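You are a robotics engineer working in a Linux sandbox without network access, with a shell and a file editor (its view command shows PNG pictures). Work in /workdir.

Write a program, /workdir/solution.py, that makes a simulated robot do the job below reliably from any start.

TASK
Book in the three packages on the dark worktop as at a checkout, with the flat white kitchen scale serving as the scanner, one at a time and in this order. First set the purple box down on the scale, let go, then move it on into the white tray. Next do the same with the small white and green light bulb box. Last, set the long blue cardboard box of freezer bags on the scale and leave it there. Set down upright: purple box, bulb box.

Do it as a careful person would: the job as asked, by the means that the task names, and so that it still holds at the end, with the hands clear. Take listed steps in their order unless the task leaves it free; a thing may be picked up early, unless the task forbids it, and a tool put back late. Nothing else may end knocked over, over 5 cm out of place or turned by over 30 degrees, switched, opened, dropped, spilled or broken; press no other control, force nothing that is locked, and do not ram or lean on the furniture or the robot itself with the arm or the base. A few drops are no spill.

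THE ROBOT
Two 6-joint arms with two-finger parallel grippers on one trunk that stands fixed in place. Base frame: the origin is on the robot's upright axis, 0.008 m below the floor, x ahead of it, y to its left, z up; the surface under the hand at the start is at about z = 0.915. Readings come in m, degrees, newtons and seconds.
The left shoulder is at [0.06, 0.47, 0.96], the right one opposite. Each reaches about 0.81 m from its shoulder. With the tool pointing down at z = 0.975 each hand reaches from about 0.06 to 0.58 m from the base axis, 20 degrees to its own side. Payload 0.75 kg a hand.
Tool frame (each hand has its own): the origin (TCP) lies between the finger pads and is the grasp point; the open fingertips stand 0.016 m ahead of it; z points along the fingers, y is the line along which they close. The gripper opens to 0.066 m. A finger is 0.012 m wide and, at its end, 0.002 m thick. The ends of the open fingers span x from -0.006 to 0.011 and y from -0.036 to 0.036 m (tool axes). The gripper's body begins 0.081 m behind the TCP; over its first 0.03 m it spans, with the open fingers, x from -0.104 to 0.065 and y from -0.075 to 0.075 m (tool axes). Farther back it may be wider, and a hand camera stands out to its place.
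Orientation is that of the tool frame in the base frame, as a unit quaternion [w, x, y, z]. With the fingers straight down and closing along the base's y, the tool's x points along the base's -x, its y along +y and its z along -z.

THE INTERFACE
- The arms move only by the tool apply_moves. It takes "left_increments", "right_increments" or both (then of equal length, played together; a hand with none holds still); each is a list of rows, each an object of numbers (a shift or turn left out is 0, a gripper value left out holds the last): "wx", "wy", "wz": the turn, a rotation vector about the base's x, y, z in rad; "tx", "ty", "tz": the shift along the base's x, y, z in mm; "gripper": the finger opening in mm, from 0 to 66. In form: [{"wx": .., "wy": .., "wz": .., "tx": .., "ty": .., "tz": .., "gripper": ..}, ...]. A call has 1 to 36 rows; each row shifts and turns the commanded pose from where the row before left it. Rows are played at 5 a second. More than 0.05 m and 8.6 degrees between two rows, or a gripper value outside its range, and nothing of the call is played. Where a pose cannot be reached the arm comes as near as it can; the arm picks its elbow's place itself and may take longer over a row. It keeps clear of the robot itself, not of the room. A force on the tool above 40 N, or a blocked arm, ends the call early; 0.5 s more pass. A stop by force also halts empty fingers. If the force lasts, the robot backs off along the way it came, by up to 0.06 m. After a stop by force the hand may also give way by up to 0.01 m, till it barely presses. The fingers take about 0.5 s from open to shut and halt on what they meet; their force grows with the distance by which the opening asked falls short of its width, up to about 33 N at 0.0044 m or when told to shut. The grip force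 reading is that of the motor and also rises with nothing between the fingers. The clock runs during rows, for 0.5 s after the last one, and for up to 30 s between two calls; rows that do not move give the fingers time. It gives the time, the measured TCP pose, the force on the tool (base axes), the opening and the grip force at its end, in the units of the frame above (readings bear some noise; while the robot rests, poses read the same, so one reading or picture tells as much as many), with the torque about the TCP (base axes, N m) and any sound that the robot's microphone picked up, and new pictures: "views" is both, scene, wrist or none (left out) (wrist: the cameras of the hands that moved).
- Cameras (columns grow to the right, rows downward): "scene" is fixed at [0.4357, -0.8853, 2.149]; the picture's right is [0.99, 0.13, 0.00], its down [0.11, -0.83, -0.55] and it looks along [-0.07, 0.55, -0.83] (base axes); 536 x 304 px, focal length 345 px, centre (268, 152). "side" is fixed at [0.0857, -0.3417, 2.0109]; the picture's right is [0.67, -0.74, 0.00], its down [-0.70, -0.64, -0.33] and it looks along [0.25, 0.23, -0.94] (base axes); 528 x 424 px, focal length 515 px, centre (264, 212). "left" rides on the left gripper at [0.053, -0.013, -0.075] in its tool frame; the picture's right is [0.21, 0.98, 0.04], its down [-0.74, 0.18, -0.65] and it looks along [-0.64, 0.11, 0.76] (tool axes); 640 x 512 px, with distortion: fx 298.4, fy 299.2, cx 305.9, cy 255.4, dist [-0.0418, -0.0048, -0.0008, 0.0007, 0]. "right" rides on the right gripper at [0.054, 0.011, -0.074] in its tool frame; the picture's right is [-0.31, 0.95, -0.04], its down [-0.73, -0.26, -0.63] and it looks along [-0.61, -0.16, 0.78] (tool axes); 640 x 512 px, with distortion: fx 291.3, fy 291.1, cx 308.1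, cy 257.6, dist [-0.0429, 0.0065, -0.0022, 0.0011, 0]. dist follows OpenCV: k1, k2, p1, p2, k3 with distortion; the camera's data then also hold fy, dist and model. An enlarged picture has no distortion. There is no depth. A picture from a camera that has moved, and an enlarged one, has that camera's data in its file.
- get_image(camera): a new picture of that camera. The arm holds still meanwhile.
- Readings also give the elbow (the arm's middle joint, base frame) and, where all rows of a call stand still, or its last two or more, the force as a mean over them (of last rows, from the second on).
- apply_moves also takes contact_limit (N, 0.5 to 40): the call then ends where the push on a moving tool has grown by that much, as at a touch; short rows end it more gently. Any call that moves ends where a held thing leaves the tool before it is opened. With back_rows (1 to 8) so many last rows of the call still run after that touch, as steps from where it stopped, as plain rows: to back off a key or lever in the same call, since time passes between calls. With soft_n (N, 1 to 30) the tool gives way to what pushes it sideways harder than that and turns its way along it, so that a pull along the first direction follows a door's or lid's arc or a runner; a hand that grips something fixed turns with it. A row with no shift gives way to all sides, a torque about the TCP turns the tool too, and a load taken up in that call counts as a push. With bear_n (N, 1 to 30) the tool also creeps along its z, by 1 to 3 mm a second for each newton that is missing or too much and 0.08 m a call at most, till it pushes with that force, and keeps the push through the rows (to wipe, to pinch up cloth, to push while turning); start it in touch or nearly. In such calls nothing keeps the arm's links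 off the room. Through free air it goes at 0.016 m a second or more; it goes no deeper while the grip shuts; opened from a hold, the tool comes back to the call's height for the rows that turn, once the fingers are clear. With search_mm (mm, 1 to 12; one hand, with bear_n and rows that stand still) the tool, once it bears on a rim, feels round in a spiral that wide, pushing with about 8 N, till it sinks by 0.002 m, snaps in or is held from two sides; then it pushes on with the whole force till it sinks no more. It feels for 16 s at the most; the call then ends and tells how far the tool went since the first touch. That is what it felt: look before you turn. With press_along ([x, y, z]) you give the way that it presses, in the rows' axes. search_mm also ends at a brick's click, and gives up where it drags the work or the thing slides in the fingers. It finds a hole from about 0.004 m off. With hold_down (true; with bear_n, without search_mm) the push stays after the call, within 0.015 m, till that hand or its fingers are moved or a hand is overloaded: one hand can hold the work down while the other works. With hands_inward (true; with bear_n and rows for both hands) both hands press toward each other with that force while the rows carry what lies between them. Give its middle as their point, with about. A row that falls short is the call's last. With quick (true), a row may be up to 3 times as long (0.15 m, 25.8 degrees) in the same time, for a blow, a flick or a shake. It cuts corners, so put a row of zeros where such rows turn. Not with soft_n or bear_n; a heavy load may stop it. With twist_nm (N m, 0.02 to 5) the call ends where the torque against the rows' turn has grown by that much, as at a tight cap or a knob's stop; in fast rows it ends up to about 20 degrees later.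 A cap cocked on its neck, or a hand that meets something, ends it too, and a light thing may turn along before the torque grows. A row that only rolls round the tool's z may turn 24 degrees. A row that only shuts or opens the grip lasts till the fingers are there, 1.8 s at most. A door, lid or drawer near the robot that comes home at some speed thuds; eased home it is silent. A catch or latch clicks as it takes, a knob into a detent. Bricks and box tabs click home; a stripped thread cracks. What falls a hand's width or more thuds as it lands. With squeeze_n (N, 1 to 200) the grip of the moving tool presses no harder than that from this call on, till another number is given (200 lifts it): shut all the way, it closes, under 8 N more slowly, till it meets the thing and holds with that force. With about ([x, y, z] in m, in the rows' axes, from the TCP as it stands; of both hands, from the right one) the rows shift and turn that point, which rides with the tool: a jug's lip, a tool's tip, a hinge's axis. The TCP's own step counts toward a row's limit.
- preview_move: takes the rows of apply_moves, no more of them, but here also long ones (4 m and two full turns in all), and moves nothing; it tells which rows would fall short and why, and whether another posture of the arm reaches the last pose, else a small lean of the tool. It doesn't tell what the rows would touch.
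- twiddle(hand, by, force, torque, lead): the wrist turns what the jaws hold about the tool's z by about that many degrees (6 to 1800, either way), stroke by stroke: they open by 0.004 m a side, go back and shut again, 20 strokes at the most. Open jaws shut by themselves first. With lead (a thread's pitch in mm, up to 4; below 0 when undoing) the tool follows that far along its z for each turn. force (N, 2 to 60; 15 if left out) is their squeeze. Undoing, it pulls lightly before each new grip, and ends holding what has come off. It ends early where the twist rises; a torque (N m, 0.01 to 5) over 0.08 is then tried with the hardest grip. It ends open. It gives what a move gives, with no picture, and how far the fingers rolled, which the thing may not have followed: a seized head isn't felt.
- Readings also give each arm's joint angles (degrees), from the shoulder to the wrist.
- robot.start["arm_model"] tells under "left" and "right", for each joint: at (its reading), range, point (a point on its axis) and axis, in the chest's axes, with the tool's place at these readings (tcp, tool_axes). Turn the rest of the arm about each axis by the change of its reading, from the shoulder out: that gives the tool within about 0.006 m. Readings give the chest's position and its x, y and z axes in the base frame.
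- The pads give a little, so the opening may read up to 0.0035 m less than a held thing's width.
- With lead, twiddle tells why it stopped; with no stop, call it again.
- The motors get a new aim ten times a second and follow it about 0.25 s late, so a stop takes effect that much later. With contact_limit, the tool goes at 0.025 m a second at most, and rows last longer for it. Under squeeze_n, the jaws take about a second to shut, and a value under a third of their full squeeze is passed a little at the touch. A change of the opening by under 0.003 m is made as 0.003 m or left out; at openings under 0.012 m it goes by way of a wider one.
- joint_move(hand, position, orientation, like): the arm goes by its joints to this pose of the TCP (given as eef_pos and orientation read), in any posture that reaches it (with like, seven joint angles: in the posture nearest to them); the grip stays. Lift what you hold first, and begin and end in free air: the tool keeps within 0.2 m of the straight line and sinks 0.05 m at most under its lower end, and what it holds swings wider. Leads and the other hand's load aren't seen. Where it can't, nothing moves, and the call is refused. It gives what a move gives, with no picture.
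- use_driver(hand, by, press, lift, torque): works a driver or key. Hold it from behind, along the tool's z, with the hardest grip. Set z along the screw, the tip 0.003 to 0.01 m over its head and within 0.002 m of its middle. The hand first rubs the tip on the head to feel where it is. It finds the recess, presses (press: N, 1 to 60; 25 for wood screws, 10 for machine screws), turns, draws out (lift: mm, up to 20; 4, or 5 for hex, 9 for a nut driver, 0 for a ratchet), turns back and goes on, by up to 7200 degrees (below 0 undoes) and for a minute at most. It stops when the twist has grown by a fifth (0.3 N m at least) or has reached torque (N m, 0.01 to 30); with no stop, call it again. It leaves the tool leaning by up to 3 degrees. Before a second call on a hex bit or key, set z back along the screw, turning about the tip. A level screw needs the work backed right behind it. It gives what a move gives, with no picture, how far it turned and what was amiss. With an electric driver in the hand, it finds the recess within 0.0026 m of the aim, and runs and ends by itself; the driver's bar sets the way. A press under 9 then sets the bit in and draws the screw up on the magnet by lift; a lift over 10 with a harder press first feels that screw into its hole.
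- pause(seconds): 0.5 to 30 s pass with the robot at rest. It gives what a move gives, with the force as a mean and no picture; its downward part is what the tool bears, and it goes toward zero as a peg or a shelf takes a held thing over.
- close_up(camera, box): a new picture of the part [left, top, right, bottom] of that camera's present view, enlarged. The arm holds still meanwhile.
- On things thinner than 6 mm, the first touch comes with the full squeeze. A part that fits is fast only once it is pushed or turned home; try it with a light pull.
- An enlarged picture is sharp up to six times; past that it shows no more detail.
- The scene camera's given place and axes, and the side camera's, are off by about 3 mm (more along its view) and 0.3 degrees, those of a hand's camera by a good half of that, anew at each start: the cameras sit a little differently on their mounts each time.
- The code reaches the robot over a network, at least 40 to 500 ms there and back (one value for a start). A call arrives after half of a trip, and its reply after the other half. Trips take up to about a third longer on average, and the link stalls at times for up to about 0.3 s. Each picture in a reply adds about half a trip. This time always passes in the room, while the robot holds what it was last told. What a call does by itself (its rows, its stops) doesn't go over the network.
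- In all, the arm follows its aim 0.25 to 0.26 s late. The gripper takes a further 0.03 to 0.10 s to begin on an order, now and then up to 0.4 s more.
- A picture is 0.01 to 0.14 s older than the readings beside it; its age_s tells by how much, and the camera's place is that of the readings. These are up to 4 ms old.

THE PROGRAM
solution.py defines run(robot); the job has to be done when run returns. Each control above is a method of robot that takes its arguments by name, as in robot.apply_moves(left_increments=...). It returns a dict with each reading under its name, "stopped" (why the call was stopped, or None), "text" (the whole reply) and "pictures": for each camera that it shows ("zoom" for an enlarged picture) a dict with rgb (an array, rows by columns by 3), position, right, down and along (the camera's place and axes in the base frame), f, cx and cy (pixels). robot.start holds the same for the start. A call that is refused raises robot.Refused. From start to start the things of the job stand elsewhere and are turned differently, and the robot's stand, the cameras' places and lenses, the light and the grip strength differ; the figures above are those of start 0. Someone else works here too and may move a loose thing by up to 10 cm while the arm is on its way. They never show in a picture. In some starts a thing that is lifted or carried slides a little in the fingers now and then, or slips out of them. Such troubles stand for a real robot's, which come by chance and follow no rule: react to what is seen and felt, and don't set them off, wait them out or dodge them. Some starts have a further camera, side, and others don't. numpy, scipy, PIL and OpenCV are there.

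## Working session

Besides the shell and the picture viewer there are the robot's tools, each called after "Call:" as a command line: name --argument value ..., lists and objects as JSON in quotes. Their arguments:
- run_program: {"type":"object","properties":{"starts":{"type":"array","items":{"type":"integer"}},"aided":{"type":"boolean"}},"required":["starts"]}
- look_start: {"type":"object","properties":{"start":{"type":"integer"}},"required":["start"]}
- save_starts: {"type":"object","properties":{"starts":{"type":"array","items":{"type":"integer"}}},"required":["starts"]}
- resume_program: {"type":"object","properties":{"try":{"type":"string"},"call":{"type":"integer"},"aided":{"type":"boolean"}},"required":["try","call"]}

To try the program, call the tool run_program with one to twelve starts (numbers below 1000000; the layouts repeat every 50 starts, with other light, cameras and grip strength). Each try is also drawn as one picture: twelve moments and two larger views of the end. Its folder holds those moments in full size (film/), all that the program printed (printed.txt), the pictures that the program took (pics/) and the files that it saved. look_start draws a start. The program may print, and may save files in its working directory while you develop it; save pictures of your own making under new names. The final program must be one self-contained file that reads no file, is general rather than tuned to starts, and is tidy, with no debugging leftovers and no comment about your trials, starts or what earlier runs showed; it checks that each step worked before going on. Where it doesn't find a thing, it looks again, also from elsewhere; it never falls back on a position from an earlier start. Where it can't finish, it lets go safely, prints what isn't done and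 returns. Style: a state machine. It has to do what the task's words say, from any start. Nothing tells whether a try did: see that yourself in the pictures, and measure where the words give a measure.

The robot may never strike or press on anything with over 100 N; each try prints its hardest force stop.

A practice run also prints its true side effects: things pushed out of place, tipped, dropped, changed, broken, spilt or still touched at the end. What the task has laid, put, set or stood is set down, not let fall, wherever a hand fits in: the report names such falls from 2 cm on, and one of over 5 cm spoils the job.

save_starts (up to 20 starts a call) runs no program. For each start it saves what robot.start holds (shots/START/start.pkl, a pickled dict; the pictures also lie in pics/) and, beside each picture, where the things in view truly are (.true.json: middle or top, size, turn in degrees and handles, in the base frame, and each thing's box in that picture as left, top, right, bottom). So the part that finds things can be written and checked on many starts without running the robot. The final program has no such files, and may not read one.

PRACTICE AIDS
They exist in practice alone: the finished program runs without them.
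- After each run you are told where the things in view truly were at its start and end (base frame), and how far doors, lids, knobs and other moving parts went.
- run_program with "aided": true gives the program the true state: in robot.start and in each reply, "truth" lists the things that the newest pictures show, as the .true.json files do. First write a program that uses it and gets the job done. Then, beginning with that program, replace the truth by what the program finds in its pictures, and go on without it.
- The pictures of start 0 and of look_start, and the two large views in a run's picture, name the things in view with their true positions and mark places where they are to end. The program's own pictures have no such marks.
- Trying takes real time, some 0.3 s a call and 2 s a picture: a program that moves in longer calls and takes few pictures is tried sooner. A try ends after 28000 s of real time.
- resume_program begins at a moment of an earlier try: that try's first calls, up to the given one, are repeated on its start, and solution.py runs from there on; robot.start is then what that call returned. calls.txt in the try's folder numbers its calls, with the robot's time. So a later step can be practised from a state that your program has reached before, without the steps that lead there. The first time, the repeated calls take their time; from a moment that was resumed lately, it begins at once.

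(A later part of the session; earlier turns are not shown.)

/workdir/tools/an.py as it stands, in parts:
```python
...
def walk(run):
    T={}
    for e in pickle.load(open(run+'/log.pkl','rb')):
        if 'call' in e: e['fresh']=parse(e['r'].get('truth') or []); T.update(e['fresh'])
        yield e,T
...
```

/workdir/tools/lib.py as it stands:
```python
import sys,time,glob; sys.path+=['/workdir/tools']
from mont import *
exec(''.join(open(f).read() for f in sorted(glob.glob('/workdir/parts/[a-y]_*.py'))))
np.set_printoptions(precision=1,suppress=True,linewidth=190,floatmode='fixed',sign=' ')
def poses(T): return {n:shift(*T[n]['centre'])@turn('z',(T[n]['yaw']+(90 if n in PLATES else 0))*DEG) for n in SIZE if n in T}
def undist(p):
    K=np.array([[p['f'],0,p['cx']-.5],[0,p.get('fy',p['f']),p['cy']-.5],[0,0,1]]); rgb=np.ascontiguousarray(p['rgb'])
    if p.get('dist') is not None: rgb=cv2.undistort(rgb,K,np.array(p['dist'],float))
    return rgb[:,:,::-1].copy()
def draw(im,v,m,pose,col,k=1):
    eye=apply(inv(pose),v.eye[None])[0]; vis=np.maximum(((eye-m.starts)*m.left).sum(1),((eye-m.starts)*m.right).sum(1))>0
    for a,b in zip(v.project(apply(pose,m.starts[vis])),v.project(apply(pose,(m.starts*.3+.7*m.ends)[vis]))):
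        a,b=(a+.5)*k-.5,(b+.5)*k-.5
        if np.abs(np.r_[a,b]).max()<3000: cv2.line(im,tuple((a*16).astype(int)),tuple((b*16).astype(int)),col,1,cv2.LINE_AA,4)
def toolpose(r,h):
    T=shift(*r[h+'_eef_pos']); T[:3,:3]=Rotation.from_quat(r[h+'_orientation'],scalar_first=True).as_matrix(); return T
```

Call:
run_program --starts '[0,2,3,4,5,14,15,20,21]' --aided true

```text
start 0: the program ran to its end; ended at 279 s after 182 calls; force stops 0; side effects: none; picture: runs/009_start0/film.png
truly, at the start (base frame, m): household box middle [0.384, -0.267, 0.965], turned 123.0 degrees; kitchen scale pan top [0.427, -0.082, 0.933], turned -90.0 degrees; fruit tray top [0.413, 0.158, 0.921], turned -105.0 degrees; bulb box middle [0.337, -0.396, 0.97], turned 84.0 degrees; household box middle [0.343, -0.508, 0.94], turned 25.0 degrees; kitchen scale tare button middle [0.323, -0.137, 0.935], slid to -0.0 (shut 0.0, open 0.002); mini oven function dial middle [0.535, -0.143, 1.132], turned to 0.0 degrees (shut 0.0, open 140.0); mini oven temperature dial middle [0.535, -0.143, 1.228], turned to 0.0 degrees (shut 0.0, open 240.0); mini oven timer dial middle [0.535, -0.143, 1.036], turned to 0.0 degrees (shut 0.0, open 240.0); kitchen scale middle [0.409, -0.082, 0.924], turned -90.0 degrees; washing machine power button middle [0.333, 0.513, 0.847], slid to -0.0 (shut 0.0, open 0.003); blender plug middle [0.528, -0.372, 0.94], turned 2.0 degrees; fruit tray middle [0.413, 0.158, 0.922], turned -105.0 degrees; washing machine start button middle [0.333, 0.513, 0.8], slid to -0.0 (shut 0.0, open 0.003); washing machine delay button middle [0.338, 0.562, 0.79], slid to -0.0 (shut 0.0, open 0.003); mini oven door middle [0.58, 0.132, 1.128], turned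 to 0.0 degrees (shut 0.0, open 86.0)
truly, at the end (base frame, m): household box middle [0.43, 0.207, 0.971], turned -16.0 degrees; kitchen scale pan top [0.427, -0.082, 0.933], turned -90.0 degrees; fruit tray top [0.415, 0.158, 0.921], turned -106.0 degrees; bulb box middle [0.405, 0.109, 0.976], turned 84.0 degrees; household box middle [0.424, -0.088, 0.958], turned 60.0 degrees; fruit tray middle [0.415, 0.158, 0.922], turned -106.0 degrees; kitchen scale middle [0.409, -0.082, 0.924], turned -90.0 degrees; washing machine power button middle [0.333, 0.513, 0.847], slid to -0.0 (shut 0.0, open 0.003)
truly, parts that move: kitchen scale tare button slides from 0 (shut) to 2 (open) mm: -0 at the start, -0 to -0 on the way, -0 at the end; mini oven function dial turns from 0 (shut) to 140 (open) degrees: 0 at the start, 0 to 0 on the way, 0 at the end; mini oven temperature dial turns from 0 (shut) to 240 (open) degrees: 0 at the start, 0 to 0 on the way, 0 at the end; mini oven timer dial turns from 0 (shut) to 240 (open) degrees: 0 at the start, 0 to 0 on the way, 0 at the end; washing machine power button slides from 0 (shut) to 3 (open) mm: -0 at the start, -0 to -0 on the way, -0 at the end; washing machine start button slides from 0 (shut) to 3 (open) mm: -0 at the start, -0 to -0 on the way, -0 at the end; washing machine delay button slides from 0 (shut) to 3 (open) mm: -0 at the start, -0 to -0 on the way, -0 at the end; mini oven door turns from 0 (shut) to 86 (open) degrees: 0 at the start, 0 to 0 on the way, 0 at the end
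done: purple box, scale
done: purple box, tray
done: bulb box, scale
done: bulb box, tray
done: blue box, scale

start 2: the program ran to its end; ended at 300 s after 205 calls; force stops 0; side effects: none; picture: runs/009_start2/film.png
truly, at the start (base frame, m): household box middle [0.337, -0.112, 0.953], turned 76.0 degrees; kitchen scale pan top [0.381, 0.058, 0.921], turned -84.0 degrees; fruit tray top [0.339, 0.298, 0.909], turned -94.0 degrees; bulb box middle [0.372, -0.227, 0.958], turned -91.0 degrees; household box middle [0.354, -0.3, 0.928], turned 176.0 degrees; mini oven door middle [0.507, 0.294, 1.115], turned to 0.0 degrees (shut 0.0, open 86.0); kitchen scale tare button middle [0.283, -0.008, 0.922], slid to -0.0 (shut 0.0, open 0.002); fruit tray middle [0.339, 0.298, 0.91], turned -94.0 degrees; kitchen scale middle [0.363, 0.056, 0.912], turned -84.0 degrees; mini oven function dial middle [0.499, 0.015, 1.12], turned to 0.0 degrees (shut 0.0, open 140.0); mini oven timer dial middle [0.499, 0.015, 1.024], turned to 0.0 degrees (shut 0.0, open 240.0); mini oven temperature dial middle [0.499, 0.015, 1.215], turned to 0.0 degrees (shut 0.0, open 240.0); blender plug middle [0.525, -0.19, 0.927], turned 10.0 degrees; mini oven rack middle [0.667, 0.301, 1.076], slid to 0.0 (shut 0.0, open 0.14); blender speed dial middle [0.627, -0.192, 1.003], turned to 0.0 degrees (shut 0.0, open 120.0); worktop drawer middle [0.456, 0.166, 0.757], slid to 0.0 (shut 0.0, open 0.4)
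truly, at the end (base frame, m): household box middle [0.346, 0.343, 0.959], turned 175.0 degrees; kitchen scale pan top [0.381, 0.058, 0.921], turned -84.0 degrees; fruit tray top [0.342, 0.295, 0.909], turned -95.0 degrees; bulb box middle [0.34, 0.244, 0.964], turned 166.0 degrees; household box middle [0.379, 0.056, 0.946], turned -113.0 degrees; fruit tray middle [0.342, 0.295, 0.91], turned -95.0 degrees; kitchen scale tare button middle [0.283, -0.008, 0.922], slid to -0.0 (shut 0.0, open 0.002); kitchen scale middle [0.363, 0.056, 0.912], turned -84.0 degrees; mini oven door middle [0.507, 0.294, 1.115], turned to 0.0 degrees (shut 0.0, open 86.0)
truly, parts that move: mini oven door turns from 0 (shut) to 86 (open) degrees: 0 at the start, 0 to 0 on the way, 0 at the end; kitchen scale tare button slides from 0 (shut) to 2 (open) mm: -0 at the start, -0 to -0 on the way, -0 at the end; mini oven function dial turns from 0 (shut) to 140 (open) degrees: 0 at the start, 0 to 0 on the way, 0 at the end; mini oven timer dial turns from 0 (shut) to 240 (open) degrees: 0 at the start, 0 to 0 on the way, 0 at the end; mini oven temperature dial turns from 0 (shut) to 240 (open) degrees: 0 at the start, 0 to 0 on the way, 0 at the end; mini oven rack slides from 0 (shut) to 140 (open) mm: 0 at the start, 0 to 0 on the way, 0 at the end; blender speed dial turns from 0 (shut) to 120 (open) degrees: 0 at the start, 0 to 0 on the way, 0 at the end; worktop drawer slides from 0 (shut) to 400 (open) mm: 0 at the start, 0 to 0 on the way, 0 at the end
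done: purple box, scale
done: purple box, tray
done: bulb box, scale
done: bulb box, tray
done: blue box, scale

start 3: the program ran to its end; ended at 122 s after 81 calls; force stops 0; side effects: pack is still touched; picture: runs/009_start3/film.png
truly, at the start (base frame, m): household box middle [0.444, -0.167, 0.948], turned 137.0 degrees; kitchen scale pan top [0.413, 0.011, 0.916], turned -82.0 degrees; fruit tray top [0.34, 0.268, 0.904], turned -86.0 degrees; bulb box middle [0.34, -0.275, 0.953], turned -137.0 degrees; household box middle [0.402, -0.467, 0.923], turned -167.0 degrees; kitchen scale tare button middle [0.317, -0.058, 0.917], slid to -0.0 (shut 0.0, open 0.002); kitchen scale middle [0.395, 0.008, 0.907], turned -82.0 degrees; mini oven function dial middle [0.518, -0.04, 1.115], turned to 0.0 degrees (shut 0.0, open 140.0); mini oven timer dial middle [0.518, -0.04, 1.019], turned to 0.0 degrees (shut 0.0, open 240.0); mini oven temperature dial middle [0.518, -0.04, 1.21], turned to 0.0 degrees (shut 0.0, open 240.0); mini oven door middle [0.52, 0.239, 1.11], turned to 0.0 degrees (shut 0.0, open 86.0); fruit tray middle [0.34, 0.268, 0.905], turned -86.0 degrees; blender plug middle [0.546, -0.267, 0.922], turned 10.0 degrees; blender speed dial middle [0.65, -0.244, 0.998], turned to 0.0 degrees (shut 0.0, open 120.0); drill bit case middle [0.679, -0.12, 1.029], turned -93.0 degrees; worktop drawer middle [0.472, 0.109, 0.752], slid to 0.0 (shut 0.0, open 0.4)
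truly, at the end (base frame, m): household box middle [0.097, 0.268, 1.104], turned -75.0 degrees; kitchen scale pan top [0.413, 0.011, 0.916], turned -82.0 degrees; fruit tray top [0.318, 0.269, 0.904], turned -84.0 degrees; bulb box middle [0.34, -0.275, 0.953], turned -137.0 degrees; household box middle [0.402, -0.467, 0.923], turned -167.0 degrees; fruit tray middle [0.318, 0.269, 0.905], turned -84.0 degrees; kitchen scale tare button middle [0.317, -0.058, 0.917], slid to -0.0 (shut 0.0, open 0.002); mini oven door middle [0.52, 0.239, 1.11], turned to 0.0 degrees (shut 0.0, open 86.0); washing machine power button middle [0.217, 0.577, 0.83], slid to -0.0 (shut 0.0, open 0.003); kitchen scale middle [0.395, 0.008, 0.907], turned -82.0 degrees
truly, parts that move: kitchen scale tare button slides from 0 (shut) to 2 (open) mm: -0 at the start, -0 to -0 on the way, -0 at the end; mini oven function dial turns from 0 (shut) to 140 (open) degrees: 0 at the start, 0 to 0 on the way, 0 at the end; mini oven timer dial turns from 0 (shut) to 240 (open) degrees: 0 at the start, 0 to 0 on the way, 0 at the end; mini oven temperature dial turns from 0 (shut) to 240 (open) degrees: 0 at the start, 0 to 0 on the way, 0 at the end; mini oven door turns from 0 (shut) to 86 (open) degrees: 0 at the start, 0 to 0 on the way, 0 at the end; blender speed dial turns from 0 (shut) to 120 (open) degrees: 0 at the start, 0 to 0 on the way, 0 at the end; worktop drawer slides from 0 (shut) to 400 (open) mm: 0 at the start, 0 to 0 on the way, 0 at the end; drill bit case lid turns from 0 (shut) to 100 (open) degrees: 0 at the start, 0 to 0 on the way, 0 at the end
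done: purple box, scale
set_down: nothing bears the purple box
recover: nothing bears the purple box
recover: nothing bears the purple box
recover: nothing bears the purple box
recover: nothing bears the purple box
recover: nothing bears the purple box
recover: nothing bears the purple box
recover: nothing bears the purple box
recover: nothing bears the purple box
recover: nothing bears the purple box
recover: nothing bears the purple box
recover: nothing bears the purple box
recover: nothing bears the purple box
recover: nothing bears the purple box
recover: nothing bears the purple box
recover: nothing bears the purple box
recover: nothing bears the purple box
recover: nothing bears the purple box
recover: nothing bears the purple box
recover: nothing bears the purple box
recover: nothing bears the purple box
recover: nothing bears the purple box
recover: nothing bears the purple box
recover: nothing bears the purple box
recover: nothing bears the purple box
recover: nothing bears the purple box
recover: nothing bears the purple box
recover: nothing bears the purple box
nothing bears the purple box
Not done: purple box to the tray; bulb box to the scale; bulb box to the tray; blue box to the scale (recover: nothing bears the purple box)

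start 4: the program ran to its end; ended at 358 s after 205 calls; force stops 0; side effects: none; picture: runs/009_start4/film.png
truly, at the start (base frame, m): household box middle [0.367, -0.178, 0.957], turned -91.0 degrees; kitchen scale pan top [0.415, -0.009, 0.925], turned -96.0 degrees; fruit tray top [0.347, 0.241, 0.913], turned -85.0 degrees; bulb box middle [0.463, -0.338, 0.962], turned 119.0 degrees; household box middle [0.339, -0.444, 0.932], turned 86.0 degrees; kitchen scale tare button middle [0.306, -0.052, 0.926], slid to -0.0 (shut 0.0, open 0.002); kitchen scale middle [0.397, -0.007, 0.916], turned -96.0 degrees; mini oven function dial middle [0.528, -0.056, 1.124], turned to 0.0 degrees (shut 0.0, open 140.0); mini oven timer dial middle [0.528, -0.056, 1.028], turned to 0.0 degrees (shut 0.0, open 240.0); fruit tray middle [0.347, 0.241, 0.914], turned -85.0 degrees; mini oven temperature dial middle [0.528, -0.056, 1.219], turned to 0.0 degrees (shut 0.0, open 240.0); mini oven door middle [0.527, 0.223, 1.119], turned to 0.0 degrees (shut 0.0, open 86.0); blender plug middle [0.56, -0.282, 0.931], turned 11.0 degrees; blender speed dial middle [0.663, -0.258, 1.007], turned to 0.0 degrees (shut 0.0, open 120.0); drill bit case middle [0.699, -0.125, 1.038], turned -86.0 degrees; worktop drawer middle [0.48, 0.093, 0.761], slid to 0.0 (shut 0.0, open 0.4)
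truly, at the end (base frame, m): household box middle [0.35, 0.287, 0.963], turned 5.0 degrees; kitchen scale pan top [0.415, -0.009, 0.925], turned -96.0 degrees; fruit tray top [0.352, 0.239, 0.913], turned -85.0 degrees; bulb box middle [0.358, 0.189, 0.968], turned 105.0 degrees; household box middle [0.416, -0.014, 0.95], turned -105.0 degrees; fruit tray middle [0.352, 0.239, 0.914], turned -85.0 degrees; kitchen scale tare button middle [0.306, -0.052, 0.926], slid to -0.0 (shut 0.0, open 0.002); mini oven door middle [0.527, 0.223, 1.119], turned to 0.0 degrees (shut 0.0, open 86.0); kitchen scale middle [0.397, -0.007, 0.916], turned -96.0 degrees
truly, parts that move: kitchen scale tare button slides from 0 (shut) to 2 (open) mm: -0 at the start, -0 to -0 on the way, -0 at the end; mini oven function dial turns from 0 (shut) to 140 (open) degrees: 0 at the start, 0 to 0 on the way, 0 at the end; mini oven timer dial turns from 0 (shut) to 240 (open) degrees: 0 at the start, 0 to 0 on the way, 0 at the end; mini oven temperature dial turns from 0 (shut) to 240 (open) degrees: 0 at the start, 0 to 0 on the way, 0 at the end; mini oven door turns from 0 (shut) to 86 (open) degrees: 0 at the start, 0 to 0 on the way, 0 at the end; blender speed dial turns from 0 (shut) to 120 (open) degrees: 0 at the start, 0 to 0 on the way, 0 at the end; worktop drawer slides from 0 (shut) to 400 (open) mm: 0 at the start, 0 to 0 on the way, 0 at the end; mini oven rack slides from 0 (shut) to 140 (open) mm: 0 at the start, 0 to 0 on the way, 0 at the end
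done: purple box, scale
done: purple box, tray
done: bulb box, scale
approach: the bulb box is not where it was
done: bulb box, tray
done: blue box, scale

start 5: the program ran to its end; ended at 524 s after 288 calls; force stops 4, the hardest at 40 N; side effects: none; picture: runs/009_start5/film.png
truly, at the start (base frame, m): household box middle [0.37, -0.115, 0.963], turned 81.0 degrees; kitchen scale pan top [0.479, 0.075, 0.931], turned -90.0 degrees; fruit tray top [0.423, 0.321, 0.919], turned -91.0 degrees; bulb box middle [0.451, -0.222, 0.968], turned -150.0 degrees; household box middle [0.518, -0.341, 0.938], turned -138.0 degrees; kitchen scale tare button middle [0.375, 0.021, 0.932], slid to -0.0 (shut 0.0, open 0.002); kitchen scale middle [0.461, 0.075, 0.922], turned -90.0 degrees; fruit tray middle [0.423, 0.321, 0.92], turned -91.0 degrees; mini oven function dial middle [0.598, 0.024, 1.13], turned to 0.0 degrees (shut 0.0, open 140.0); mini oven timer dial middle [0.598, 0.024, 1.034], turned to 0.0 degrees (shut 0.0, open 240.0); mini oven temperature dial middle [0.598, 0.024, 1.225], turned to 0.0 degrees (shut 0.0, open 240.0); mini oven door middle [0.597, 0.303, 1.125], turned to 0.0 degrees (shut 0.0, open 86.0); blender plug middle [0.645, -0.182, 0.937], turned 4.0 degrees
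truly, at the end (base frame, m): household box middle [0.434, 0.37, 0.969], turned -180.0 degrees; kitchen scale pan top [0.479, 0.075, 0.931], turned -90.0 degrees; fruit tray top [0.429, 0.319, 0.919], turned -91.0 degrees; bulb box middle [0.432, 0.27, 0.974], turned 9.0 degrees; household box middle [0.466, 0.06, 0.956], turned -120.0 degrees; fruit tray middle [0.429, 0.319, 0.92], turned -91.0 degrees; kitchen scale tare button middle [0.375, 0.021, 0.932], slid to -0.0 (shut 0.0, open 0.002)
truly, parts that move: kitchen scale tare button slides from 0 (shut) to 2 (open) mm: -0 at the start, -0 to -0 on the way, -0 at the end; mini oven function dial turns from 0 (shut) to 140 (open) degrees: 0 at the start, 0 to 0 on the way, 0 at the end; mini oven timer dial turns from 0 (shut) to 240 (open) degrees: 0 at the start, 0 to 0 on the way, 0 at the end; mini oven temperature dial turns from 0 (shut) to 240 (open) degrees: 0 at the start, 0 to 0 on the way, 0 at the end; mini oven door turns from 0 (shut) to 86 (open) degrees: 0 at the start, 0 to 0 on the way, 0 at the end; worktop drawer slides from 0 (shut) to 400 (open) mm: 0 at the start, 0 to 0 on the way, 0 at the end; drill bit case lid turns from 0 (shut) to 100 (open) degrees: 0 at the start, 0 to 0 on the way, 0 at the end; mini oven rack slides from 0 (shut) to 140 (open) mm: 0 at the start, 0 to 0 on the way, 0 at the end
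carry: stopped in row 3 (left hand): the force on the tool passed its limit at 40 N (the readings are from after the stop); the commanded pose is now the measured one
carry: stopped in row 3 (left hand): the force on the tool passed its limit at 40 N (the readings are from after the stop); the commanded pose is now the measured one
recover: stopped in row 2 (left hand): the force on the tool passed its limit at 40 N (the readings are from after the stop); the commanded pose is now the measured one
carry: stopped in row 3 (left hand): the force on the tool passed its limit at 40 N (the readings are from after the stop); the commanded pose is now the measured one
done: purple box, scale
done: purple box, tray
approach: the bulb box is not where it was
done: bulb box, scale
done: bulb box, tray
done: blue box, scale

start 14: the program ran to its end; ended at 264 s after 185 calls; force stops 0; side effects: none; picture: runs/009_start14/film.png
truly, at the start (base frame, m): household box middle [0.39, -0.195, 0.953], turned 5.0 degrees; kitchen scale pan top [0.453, -0.036, 0.921], turned -102.0 degrees; fruit tray top [0.423, 0.232, 0.909], turned -96.0 degrees; bulb box middle [0.38, -0.285, 0.958], turned 117.0 degrees; household box middle [0.404, -0.446, 0.928], turned -173.0 degrees; kitchen scale tare button middle [0.34, -0.069, 0.922], slid to -0.0 (shut 0.0, open 0.002); kitchen scale middle [0.435, -0.033, 0.912], turned -102.0 degrees; mini oven function dial middle [0.561, -0.086, 1.12], turned to 0.0 degrees (shut 0.0, open 140.0); blender plug middle [0.562, -0.296, 0.927], turned 10.0 degrees; fruit tray middle [0.423, 0.232, 0.91], turned -96.0 degrees; mini oven timer dial middle [0.561, -0.086, 1.024], turned to 0.0 degrees (shut 0.0, open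 240.0); mini oven temperature dial middle [0.561, -0.086, 1.215], turned to 0.0 degrees (shut 0.0, open 240.0); mini oven door middle [0.592, 0.191, 1.115], turned to 0.0 degrees (shut 0.0, open 86.0); blender speed dial middle [0.671, -0.303, 1.003], turned to 0.0 degrees (shut 0.0, open 120.0); blender jug middle [0.738, -0.347, 1.167], turned -105.0 degrees; drill bit case middle [0.749, -0.179, 1.034], turned -97.0 degrees
truly, at the end (base frame, m): household box middle [0.432, 0.278, 0.959], turned 174.0 degrees; kitchen scale pan top [0.453, -0.036, 0.921], turned -102.0 degrees; fruit tray top [0.426, 0.231, 0.909], turned -96.0 degrees; bulb box middle [0.425, 0.181, 0.964], turned -76.0 degrees; household box middle [0.454, -0.039, 0.946], turned -122.0 degrees; kitchen scale tare button middle [0.34, -0.069, 0.922], slid to -0.0 (shut 0.0, open 0.002); fruit tray middle [0.426, 0.231, 0.91], turned -96.0 degrees
truly, parts that move: kitchen scale tare button slides from 0 (shut) to 2 (open) mm: -0 at the start, -0 to -0 on the way, -0 at the end; mini oven function dial turns from 0 (shut) to 140 (open) degrees: 0 at the start, 0 to 0 on the way, 0 at the end; mini oven timer dial turns from 0 (shut) to 240 (open) degrees: 0 at the start, 0 to 0 on the way, 0 at the end; mini oven temperature dial turns from 0 (shut) to 240 (open) degrees: 0 at the start, 0 to 0 on the way, 0 at the end; mini oven door turns from 0 (shut) to 86 (open) degrees: 0 at the start, 0 to 0 on the way, 0 at the end; blender speed dial turns from 0 (shut) to 120 (open) degrees: 0 at the start, 0 to 0 on the way, 0 at the end; worktop drawer slides from 0 (shut) to 400 (open) mm: 0 at the start, 0 to 0 on the way, 0 at the end; drill bit case lid turns from 0 (shut) to 100 (open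) degrees: 0 at the start, 0 to 0 on the way, 0 at the end
done: purple box, scale
done: purple box, tray
done: bulb box, scale
done: bulb box, tray
done: blue box, scale

start 15: the program did not end by itself; ended at 233 s after 145 calls; force stops 1, the hardest at 40 N; side effects: none; picture: runs/009_start15/film.png
truly, at the start (base frame, m): household box middle [0.53, -0.089, 0.95], turned 58.0 degrees; kitchen scale pan top [0.547, 0.084, 0.918], turned -95.0 degrees; fruit tray top [0.49, 0.34, 0.906], turned -80.0 degrees; bulb box middle [0.56, -0.193, 0.955], turned -159.0 degrees; household box middle [0.555, -0.289, 0.925], turned 163.0 degrees; kitchen scale tare button middle [0.439, 0.037, 0.919], slid to -0.0 (shut 0.0, open 0.002); kitchen scale middle [0.529, 0.085, 0.909], turned -95.0 degrees; fruit tray middle [0.49, 0.34, 0.907], turned -80.0 degrees; mini oven function dial middle [0.672, 0.055, 1.117], turned to 0.0 degrees (shut 0.0, open 140.0); mini oven timer dial middle [0.672, 0.055, 1.021], turned to 0.0 degrees (shut 0.0, open 240.0); mini oven temperature dial middle [0.672, 0.055, 1.212], turned to 0.0 degrees (shut 0.0, open 240.0)
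truly, at the end (base frame, m): household box middle [0.478, 0.385, 0.956], turned -171.0 degrees; kitchen scale pan top [0.547, 0.084, 0.918], turned -95.0 degrees; fruit tray top [0.491, 0.34, 0.906], turned -80.0 degrees; bulb box middle [0.534, 0.085, 0.973], turned -134.0 degrees; household box middle [0.555, -0.289, 0.925], turned 163.0 degrees
truly, parts that move: kitchen scale tare button slides from 0 (shut) to 2 (open) mm: -0 at the start, -0 to -0 on the way, -0 at the end; mini oven function dial turns from 0 (shut) to 140 (open) degrees: 0 at the start, 0 to 0 on the way, 0 at the end; mini oven timer dial turns from 0 (shut) to 240 (open) degrees: 0 at the start, 0 to 0 on the way, 0 at the end; mini oven temperature dial turns from 0 (shut) to 240 (open) degrees: 0 at the start, 0 to 0 on the way, 0 at the end; blender speed dial turns from 0 (shut) to 120 (open) degrees: 0 at the start, 0 to 0 on the way, 0 at the end; drill bit case lid turns from 0 (shut) to 100 (open) degrees: 0 at the start, 0 to 0 on the way, 0 at the end; worktop drawer slides from 0 (shut) to 400 (open) mm: 0 at the start, 0 to 0 on the way, 0 at the end; mini oven door turns from 0 (shut) to 86 (open) degrees: 0 at the start, 0 to 0 on the way, 0 at the end
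grasp: stopped in row 5 (right hand): the force on the tool passed its limit at 40 N (the readings are from after the stop); the commanded pose is now the measured one
approach: the purple box is not where it was
done: purple box, scale
done: purple box, tray

start 20: the program ran to its end; ended at 374 s after 199 calls; force stops 0; side effects: none; picture: runs/009_start20/film.png
truly, at the start (base frame, m): household box middle [0.476, -0.153, 0.961], turned -18.0 degrees; kitchen scale pan top [0.444, -0.009, 0.929], turned -86.0 degrees; fruit tray top [0.395, 0.23, 0.917], turned -90.0 degrees; bulb box middle [0.407, -0.316, 0.966], turned 57.0 degrees; household box middle [0.497, -0.449, 0.936], turned 7.0 degrees; kitchen scale tare button middle [0.344, -0.072, 0.931], slid to -0.0 (shut 0.0, open 0.002); kitchen scale middle [0.426, -0.011, 0.92], turned -86.0 degrees; mini oven function dial middle [0.562, -0.044, 1.128], turned to 0.0 degrees (shut 0.0, open 140.0); fruit tray middle [0.395, 0.23, 0.918], turned -90.0 degrees; mini oven timer dial middle [0.562, -0.044, 1.032], turned to 0.0 degrees (shut 0.0, open 240.0); mini oven temperature dial middle [0.562, -0.044, 1.224], turned to 0.0 degrees (shut 0.0, open 240.0); mini oven door middle [0.555, 0.235, 1.124], turned to 0.0 degrees (shut 0.0, open 86.0); blender plug middle [0.585, -0.267, 0.936], turned 21.0 degrees; blender speed dial middle [0.701, -0.244, 1.011], turned to 0.0 degrees (shut 0.0, open 120.0); worktop drawer middle [0.511, 0.104, 0.765], slid to 0.0 (shut 0.0, open 0.4); drill bit case middle [0.734, -0.11, 1.042], turned -85.0 degrees
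truly, at the end (base frame, m): household box middle [0.394, 0.279, 0.967], turned 179.0 degrees; kitchen scale pan top [0.444, -0.009, 0.929], turned -86.0 degrees; fruit tray top [0.397, 0.23, 0.917], turned -90.0 degrees; bulb box middle [0.395, 0.18, 0.972], turned 99.0 degrees; household box middle [0.443, -0.014, 0.954], turned 64.0 degrees; kitchen scale tare button middle [0.344, -0.072, 0.931], slid to -0.0 (shut 0.0, open 0.002); fruit tray middle [0.397, 0.23, 0.918], turned -90.0 degrees; washing machine power button middle [0.241, 0.563, 0.843], slid to -0.0 (shut 0.0, open 0.003)
truly, parts that move: kitchen scale tare button slides from 0 (shut) to 2 (open) mm: -0 at the start, -0 to -0 on the way, -0 at the end; mini oven function dial turns from 0 (shut) to 140 (open) degrees: 0 at the start, 0 to 0 on the way, 0 at the end; mini oven timer dial turns from 0 (shut) to 240 (open) degrees: 0 at the start, 0 to 0 on the way, 0 at the end; mini oven temperature dial turns from 0 (shut) to 240 (open) degrees: 0 at the start, 0 to 0 on the way, 0 at the end; mini oven door turns from 0 (shut) to 86 (open) degrees: 0 at the start, 0 to 0 on the way, 0 at the end; blender speed dial turns from 0 (shut) to 120 (open) degrees: 0 at the start, 0 to 0 on the way, 0 at the end; worktop drawer slides from 0 (shut) to 400 (open) mm: 0 at the start, 0 to 0 on the way, 0 at the end; drill bit case lid turns from 0 (shut) to 100 (open) degrees: 0 at the start, 0 to 0 on the way, 0 at the end
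done: purple box, scale
done: purple box, tray
done: bulb box, scale
done: bulb box, tray
done: blue box, scale

start 21: the program ran to its end; ended at 313 s after 190 calls; force stops 0; side effects: none; picture: runs/009_start21/film.png
truly, at the start (base frame, m): household box middle [0.521, -0.183, 0.954], turned 121.0 degrees; kitchen scale pan top [0.501, 0.01, 0.922], turned -84.0 degrees; fruit tray top [0.473, 0.245, 0.91], turned -97.0 degrees; bulb box middle [0.384, -0.22, 0.959], turned -23.0 degrees; household box middle [0.446, -0.41, 0.929], turned -155.0 degrees; kitchen scale tare button middle [0.404, -0.056, 0.923], slid to -0.0 (shut 0.0, open 0.002); kitchen scale middle [0.483, 0.008, 0.913], turned -84.0 degrees; fruit tray middle [0.473, 0.245, 0.911], turned -97.0 degrees; mini oven function dial middle [0.606, -0.054, 1.121], turned to 0.0 degrees (shut 0.0, open 140.0); mini oven timer dial middle [0.606, -0.054, 1.025], turned to 0.0 degrees (shut 0.0, open 240.0); mini oven temperature dial middle [0.606, -0.054, 1.216], turned to 0.0 degrees (shut 0.0, open 240.0); mini oven door middle [0.633, 0.223, 1.116], turned to 0.0 degrees (shut 0.0, open 86.0)
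truly, at the end (base frame, m): household box middle [0.482, 0.291, 0.96], turned -7.0 degrees; kitchen scale pan top [0.501, 0.01, 0.922], turned -84.0 degrees; fruit tray top [0.477, 0.244, 0.91], turned -97.0 degrees; bulb box middle [0.471, 0.192, 0.965], turned 12.0 degrees; household box middle [0.489, -0.016, 0.947], turned -114.0 degrees; kitchen scale tare button middle [0.404, -0.056, 0.923], slid to -0.0 (shut 0.0, open 0.002); fruit tray middle [0.477, 0.244, 0.911], turned -97.0 degrees
truly, parts that move: kitchen scale tare button slides from 0 (shut) to 2 (open) mm: -0 at the start, -0 to -0 on the way, -0 at the end; mini oven function dial turns from 0 (shut) to 140 (open) degrees: 0 at the start, 0 to 0 on the way, 0 at the end; mini oven timer dial turns from 0 (shut) to 240 (open) degrees: 0 at the start, 0 to 0 on the way, 0 at the end; mini oven temperature dial turns from 0 (shut) to 240 (open) degrees: 0 at the start, 0 to 0 on the way, 0 at the end; mini oven door turns from 0 (shut) to 86 (open) degrees: 0 at the start, 0 to 0 on the way, 0 at the end; drill bit case lid turns from 0 (shut) to 100 (open) degrees: 0 at the start, 0 to 0 on the way, 0 at the end; blender speed dial turns from 0 (shut) to 120 (open) degrees: 0 at the start, 0 to 0 on the way, 0 at the end; blender jug rotor turns from 0 (shut) to 360 (open) degrees: 0 at the start, 0 to 0 on the way, 0 at the end
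done: purple box, scale
done: purple box, tray
done: bulb box, scale
done: bulb box, tray
done: blue box, scale
```

```bash
cd /workdir && python tools/an.py runs/009_start5 grasp,carry,recover 'purple>scale' | cut -c1-110 | grep -v "close_up\|fit" | head -32; cat > /tmp/a.py <<'E'
exec(open('tools/an.py').read().split("if __name__")[0])
D=[]
for run in glob.glob('runs/009_*'):
    if not os.path.exists(run+'/log.pkl'): continue
    for e,T in walk(run):
        if 'state' in e: st=e
        if e.get('call')=='apply_moves' and st['state'] not in('set_down','recover','release'):
            h=[k for k in e['kw'] if 'incr' in k][0][:-11]; r=e['r']; D.append(r[h+'_joint angles']+[norm(r[h+'_contact_force'])])
            if r['stopped']: print(run,st['state'],r[h+'_joint angles'],r[h+'_contact_force'])
D=np.array(D); b=D[:,3]-11.22
for lo in range(20,80,5):
    m=(b>=lo)&(b<lo+5)
    if m.any(): print(lo,m.sum(),np.percentile(D[m,-1],[50,90,100]))
E
python /tmp/a.py; ls -la runs/009_start5/log.pkl; python tools/an.py runs/009_start4 approach,survey 'bulb>tray,bulb>scale' | grep -v "fit [stp]\|fit bl" | head -40
```

```text
grasp purple scale left [ 1.7 -0.2  0.7 -3.7 -0.1  0.0  0.2  1.3 -1.7] [ 2.5  2.1 -0.5]
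   9 l n3 cmd [-0.2 -6.9  3.6] got [-1.6 -8.4  3.5] F [-18  23  -8] 0.066 
   10 l n2 cmd [ 0.9 -5.4 -4.3] got [ 1.3 -4.3 -2.9] F [-11  14  -2] 0.066 
   11 get_image left ([0.37, -0.115, 0.963], 81.0, 0)
   12 l n2 cmd [-1.8 -3.0 -4.7] got [ 0.1 -3.0 -6.7] F [-19  22  -8] 0.066 
   13 l n3 cmd [-2.7 -5.5 -3.9] got [-5.9 -6.2 -3.7] F [-16  24  -6] 0.066 
   14 l n5 cmd [ -0.6 -18.3 -19.7] got [ -0.2 -17.1 -20.9] F [-17  25  -6] 0.066 
   15 l n4 cmd [ -2.8 -15.1 -12.5] got [ -2.5 -15.4 -12.0] F [-9 14 -1] 0.066 
   16 l n5 cmd [ 0  0  0] got [-0.1 -1.0  0.0] F [ 6 -8  6] 0.0488 
carry purple scale left
   17 get_image left ([0.371, -0.116, 0.964], 81.0, 0)
   19 l n7 cmd [  0.4   0.5  40.6] got [ 0.7 -0.1 37.8] F [-21  30 -11] 0.0488 
   20 l n22 cmd [ 107.0  193.1   29.7] got [ 3.0 10.5 -8.5] F [-19  27 -10] 0.0488 stopped in row 3 (left hand
recover purple scale left
   21 l n3 cmd [-1.1  0.9  4.2] got [-1.3 -1.9 -6.0] F [ 14 -19   6] 0.0488 
   22 l n3 cmd [ 2.5  2.7 -7.4] got [  0.9   1.4 -13.1] F [ 17 -22   4] 0.0488 
   23 l n2 cmd [-0.7 -0.5 -3.8] got [ 0.4  0.3 -5.1] F [ 17 -23   4] 0.0488 
   24 l n2 cmd [ 0.1 -0.2 -8.4] got [-0.5 -0.5 -4.0] F [ 18 -24   5] 0.0488 
   25 l n2 cmd [  0.1  -0.3 -12.7] got [ 0.0 -0.2 -0.3] F [ 12 -16   7] 0.0488 
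   26 l n2 cmd [ -0.0  -0.1 -13.0] got [-0.7 -0.4 -1.4] F [ 15 -19  14] 0.0488 
   27 l n2 cmd [-0.1  0.0 -8.2] got [ 0.0 -0.5 -0.3] F [ 5 -6 11] 0.0488 
   28 l n2 cmd [ 0.4 -0.6  5.2] got [ 0.1 -0.1  0.0] F [ 2 -2  9] 0.0488 
   29 l n5 cmd [ 0  0  0] got [ 0.0  0.2 -4.3] F [ 4 -4  6] 0.0658 
   30 l n3 cmd [-0.3  9.4 28.3] got [-0.5  6.4 -1.1] F [ 19 -27   2] 0.0658 
   31 l n5 cmd [  2.7  11.2  18.6] got [  4.0  10.8  19.3] F [ 19 -27   2] 0.0658 
   32 l n4 cmd [  0.7  14.2  13.5] got [  0.5  14.8  14.8] F [ 20 -25   4] 0.0658 
   33 l n5 cmd [  2.7  16.8  16.6] got [  4.2  15.3  16.9] F [ 17 -23   4] 0.0658 
grasp purple scale left [ 1.5 -0.9  1.9 -3.3 -1.3 -0.8 -1.5  3.6 -0.9] [ 2.5  2.1 -0.5]
   39 l n4 cmd [  7.5 -14.5   6.5] got [  8.8 -15.1   1.7] F [-20  24 -10] 0.0658 
   40 l n2 cmd [-5.5 -8.6  1.4] got [-4.7 -6.7  0.2] F [-18  24  -7] 0.0658 
   41 get_image left ([0.376, -0.116, 0.963], 79.0, 0)
   42 l n2 cmd [ 1.1 -3.1 -2.9] got [ 0.4 -4.6 -1.0] F [-13  16  -3] 0.0658 
runs/009_start5 carry [54.4, 42.8, 0.0, 43.2, 28.8, 63.1, -50.5] [-19.0, 27.2, -9.8]
runs/009_start5 carry [54.1, 46.7, 0.0, 35.9, 29.0, 67.0, -49.9] [-22.2, 27.5, -10.1]
runs/009_start5 carry [53.5, 50.0, 0.0, 30.9, 28.5, 69.5, -48.8] [-21.5, 27.9, -9.8]
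20 5 [ 35.0  37.7  38.4]
25 8 [ 33.4  36.1  37.3]
30 11 [ 28.8  38.0  38.7]
35 26 [ 28.4  32.7  35.1]
40 39 [ 25.2  30.2  31.0]
45 44 [ 22.3  26.9  29.2]
50 58 [ 21.7  25.4  26.9]
55 48 [ 19.6  24.0  28.3]
60 18 [ 10.8  21.6  24.3]
65 6 [ 18.1  20.9  20.9]
70 4 [ 12.5  19.4  20.4]
75 17 [ 16.5  19.1  22.1]
-rw-r--r-- 1 agent agent 60818497 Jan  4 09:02 runs/009_start5/log.pkl
approach bulb scale right
   80 r n15 cmd [385.9 -88.3 -59.0] got [386.0 -88.9 -62.3] F [-20  -1 -10] 0.0657 
   81 get_image right ([0.463, -0.338, 0.962], 119.0, 0)
      fit bulb 0.73 [-0.3 -1.4 -0.1  0.3 -0.2  0.2]
      fit bulb 0.73 [-0.3 -1.5 -0.1  0.3 -0.2  0.2]
survey bulb scale right
   111 r n14 cmd [-301.4 -240.8   23.7] got [-300.9 -242.5   49.3] F [ 2  9  8] 0.0659 
   112 close_up side ([0.417, -0.008, 0.98], 54.0, 0)
      fit bulb 0.20 [  -5.2 -560.6  -17.0    0.0    0.0   35.1]
      fit bulb 0.18 [  47.5 -561.8  -17.0    0.0    0.0  -42.9]
      fit bulb 0.23 [-163.6 -334.7  -17.0    0.0    0.0   36.5]
      fit bulb 0.20 [ 1.1  2.1  1.0  0.0  0.0  0.3]
      fit bulb 0.23 [  16.1 -594.6  -42.0   86.9  -27.8   28.6]
      fit bulb 0.18 [  17.1 -582.8  -42.0  -86.2   29.5   26.8]
      fit bulb 0.19 [  55.6 -582.4  -42.0  -22.2  -89.1   34.4]
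   113 close_up side ([0.417, -0.008, 0.98], 54.0, 0)
      fit bulb 0.36 [ 1.1  1.9  1.0  0.0  0.0 -0.3]
approach bulb tray left
   114 l n14 cmd [ 293.9 -252.8  -46.6] got [ 293.6 -253.5  -50.2] F [-11  16  -8] 0.0657 
   115 get_image left ([0.36, 0.016, 0.98], 52.0, 0)
      fit bulb 0.09 [ 56.9 -18.2  12.2   2.3   1.4   5.4]
      fit bulb 0.08 [ 62.2 -21.4   8.5   0.0   0.7   2.9]
survey bulb tray left
   121 l n13 cmd [-262.8  236.3  -21.3] got [-263.7  238.5    3.1] F [ 3 -7  6] 0.0657 
   122 close_up side ([0.36, 0.016, 0.98], 52.0, 0)
      fit bulb 0.19 [  51.8 -583.5  -17.0    0.0    0.0   37.2]
      fit bulb 0.17 [ 103.7 -583.7  -17.0    0.0    0.0  -44.0]
      fit bulb 0.24 [ 0.9  2.8  1.0  0.0  0.0 -0.7]
      fit bulb 0.07 [ 54.6 -37.1   1.0   0.0   0.0  -0.6]
      fit bulb 0.23 [  73.1 -618.8  -42.0   86.6  -29.3   30.2]
      fit bulb 0.18 [  74.1 -606.9  -42.0  -85.8   31.0   28.4]
      fit bulb 0.19 [ 113.4 -606.7  -42.0   45.9  -79.5  -34.4]
   123 close_up side ([0.36, 0.016, 0.98], 52.0, 0)
      fit bulb 0.42 [ 0.1  2.1  1.0  0.0  0.0 -0.2]
   124 close_up scene ([0.36, 0.016, 0.98], 52.0, 0)
      fit bulb 0.13 [ 179.2 -539.1  -17.0    0.0    0.0   39.9]
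      fit bulb 0.11 [ 224.8 -527.5  -17.0    0.0    0.0   37.4]
      fit bulb 0.13 [ 142.0 -541.4  -17.0    0.0    0.0   40.2]
      fit bulb 0.00 [ 58.1 -22.1   1.0   0.0   0.0   1.7]
      fit bulb 0.16 [  83.9 -683.6  -42.0   25.3   88.3   34.4]
```

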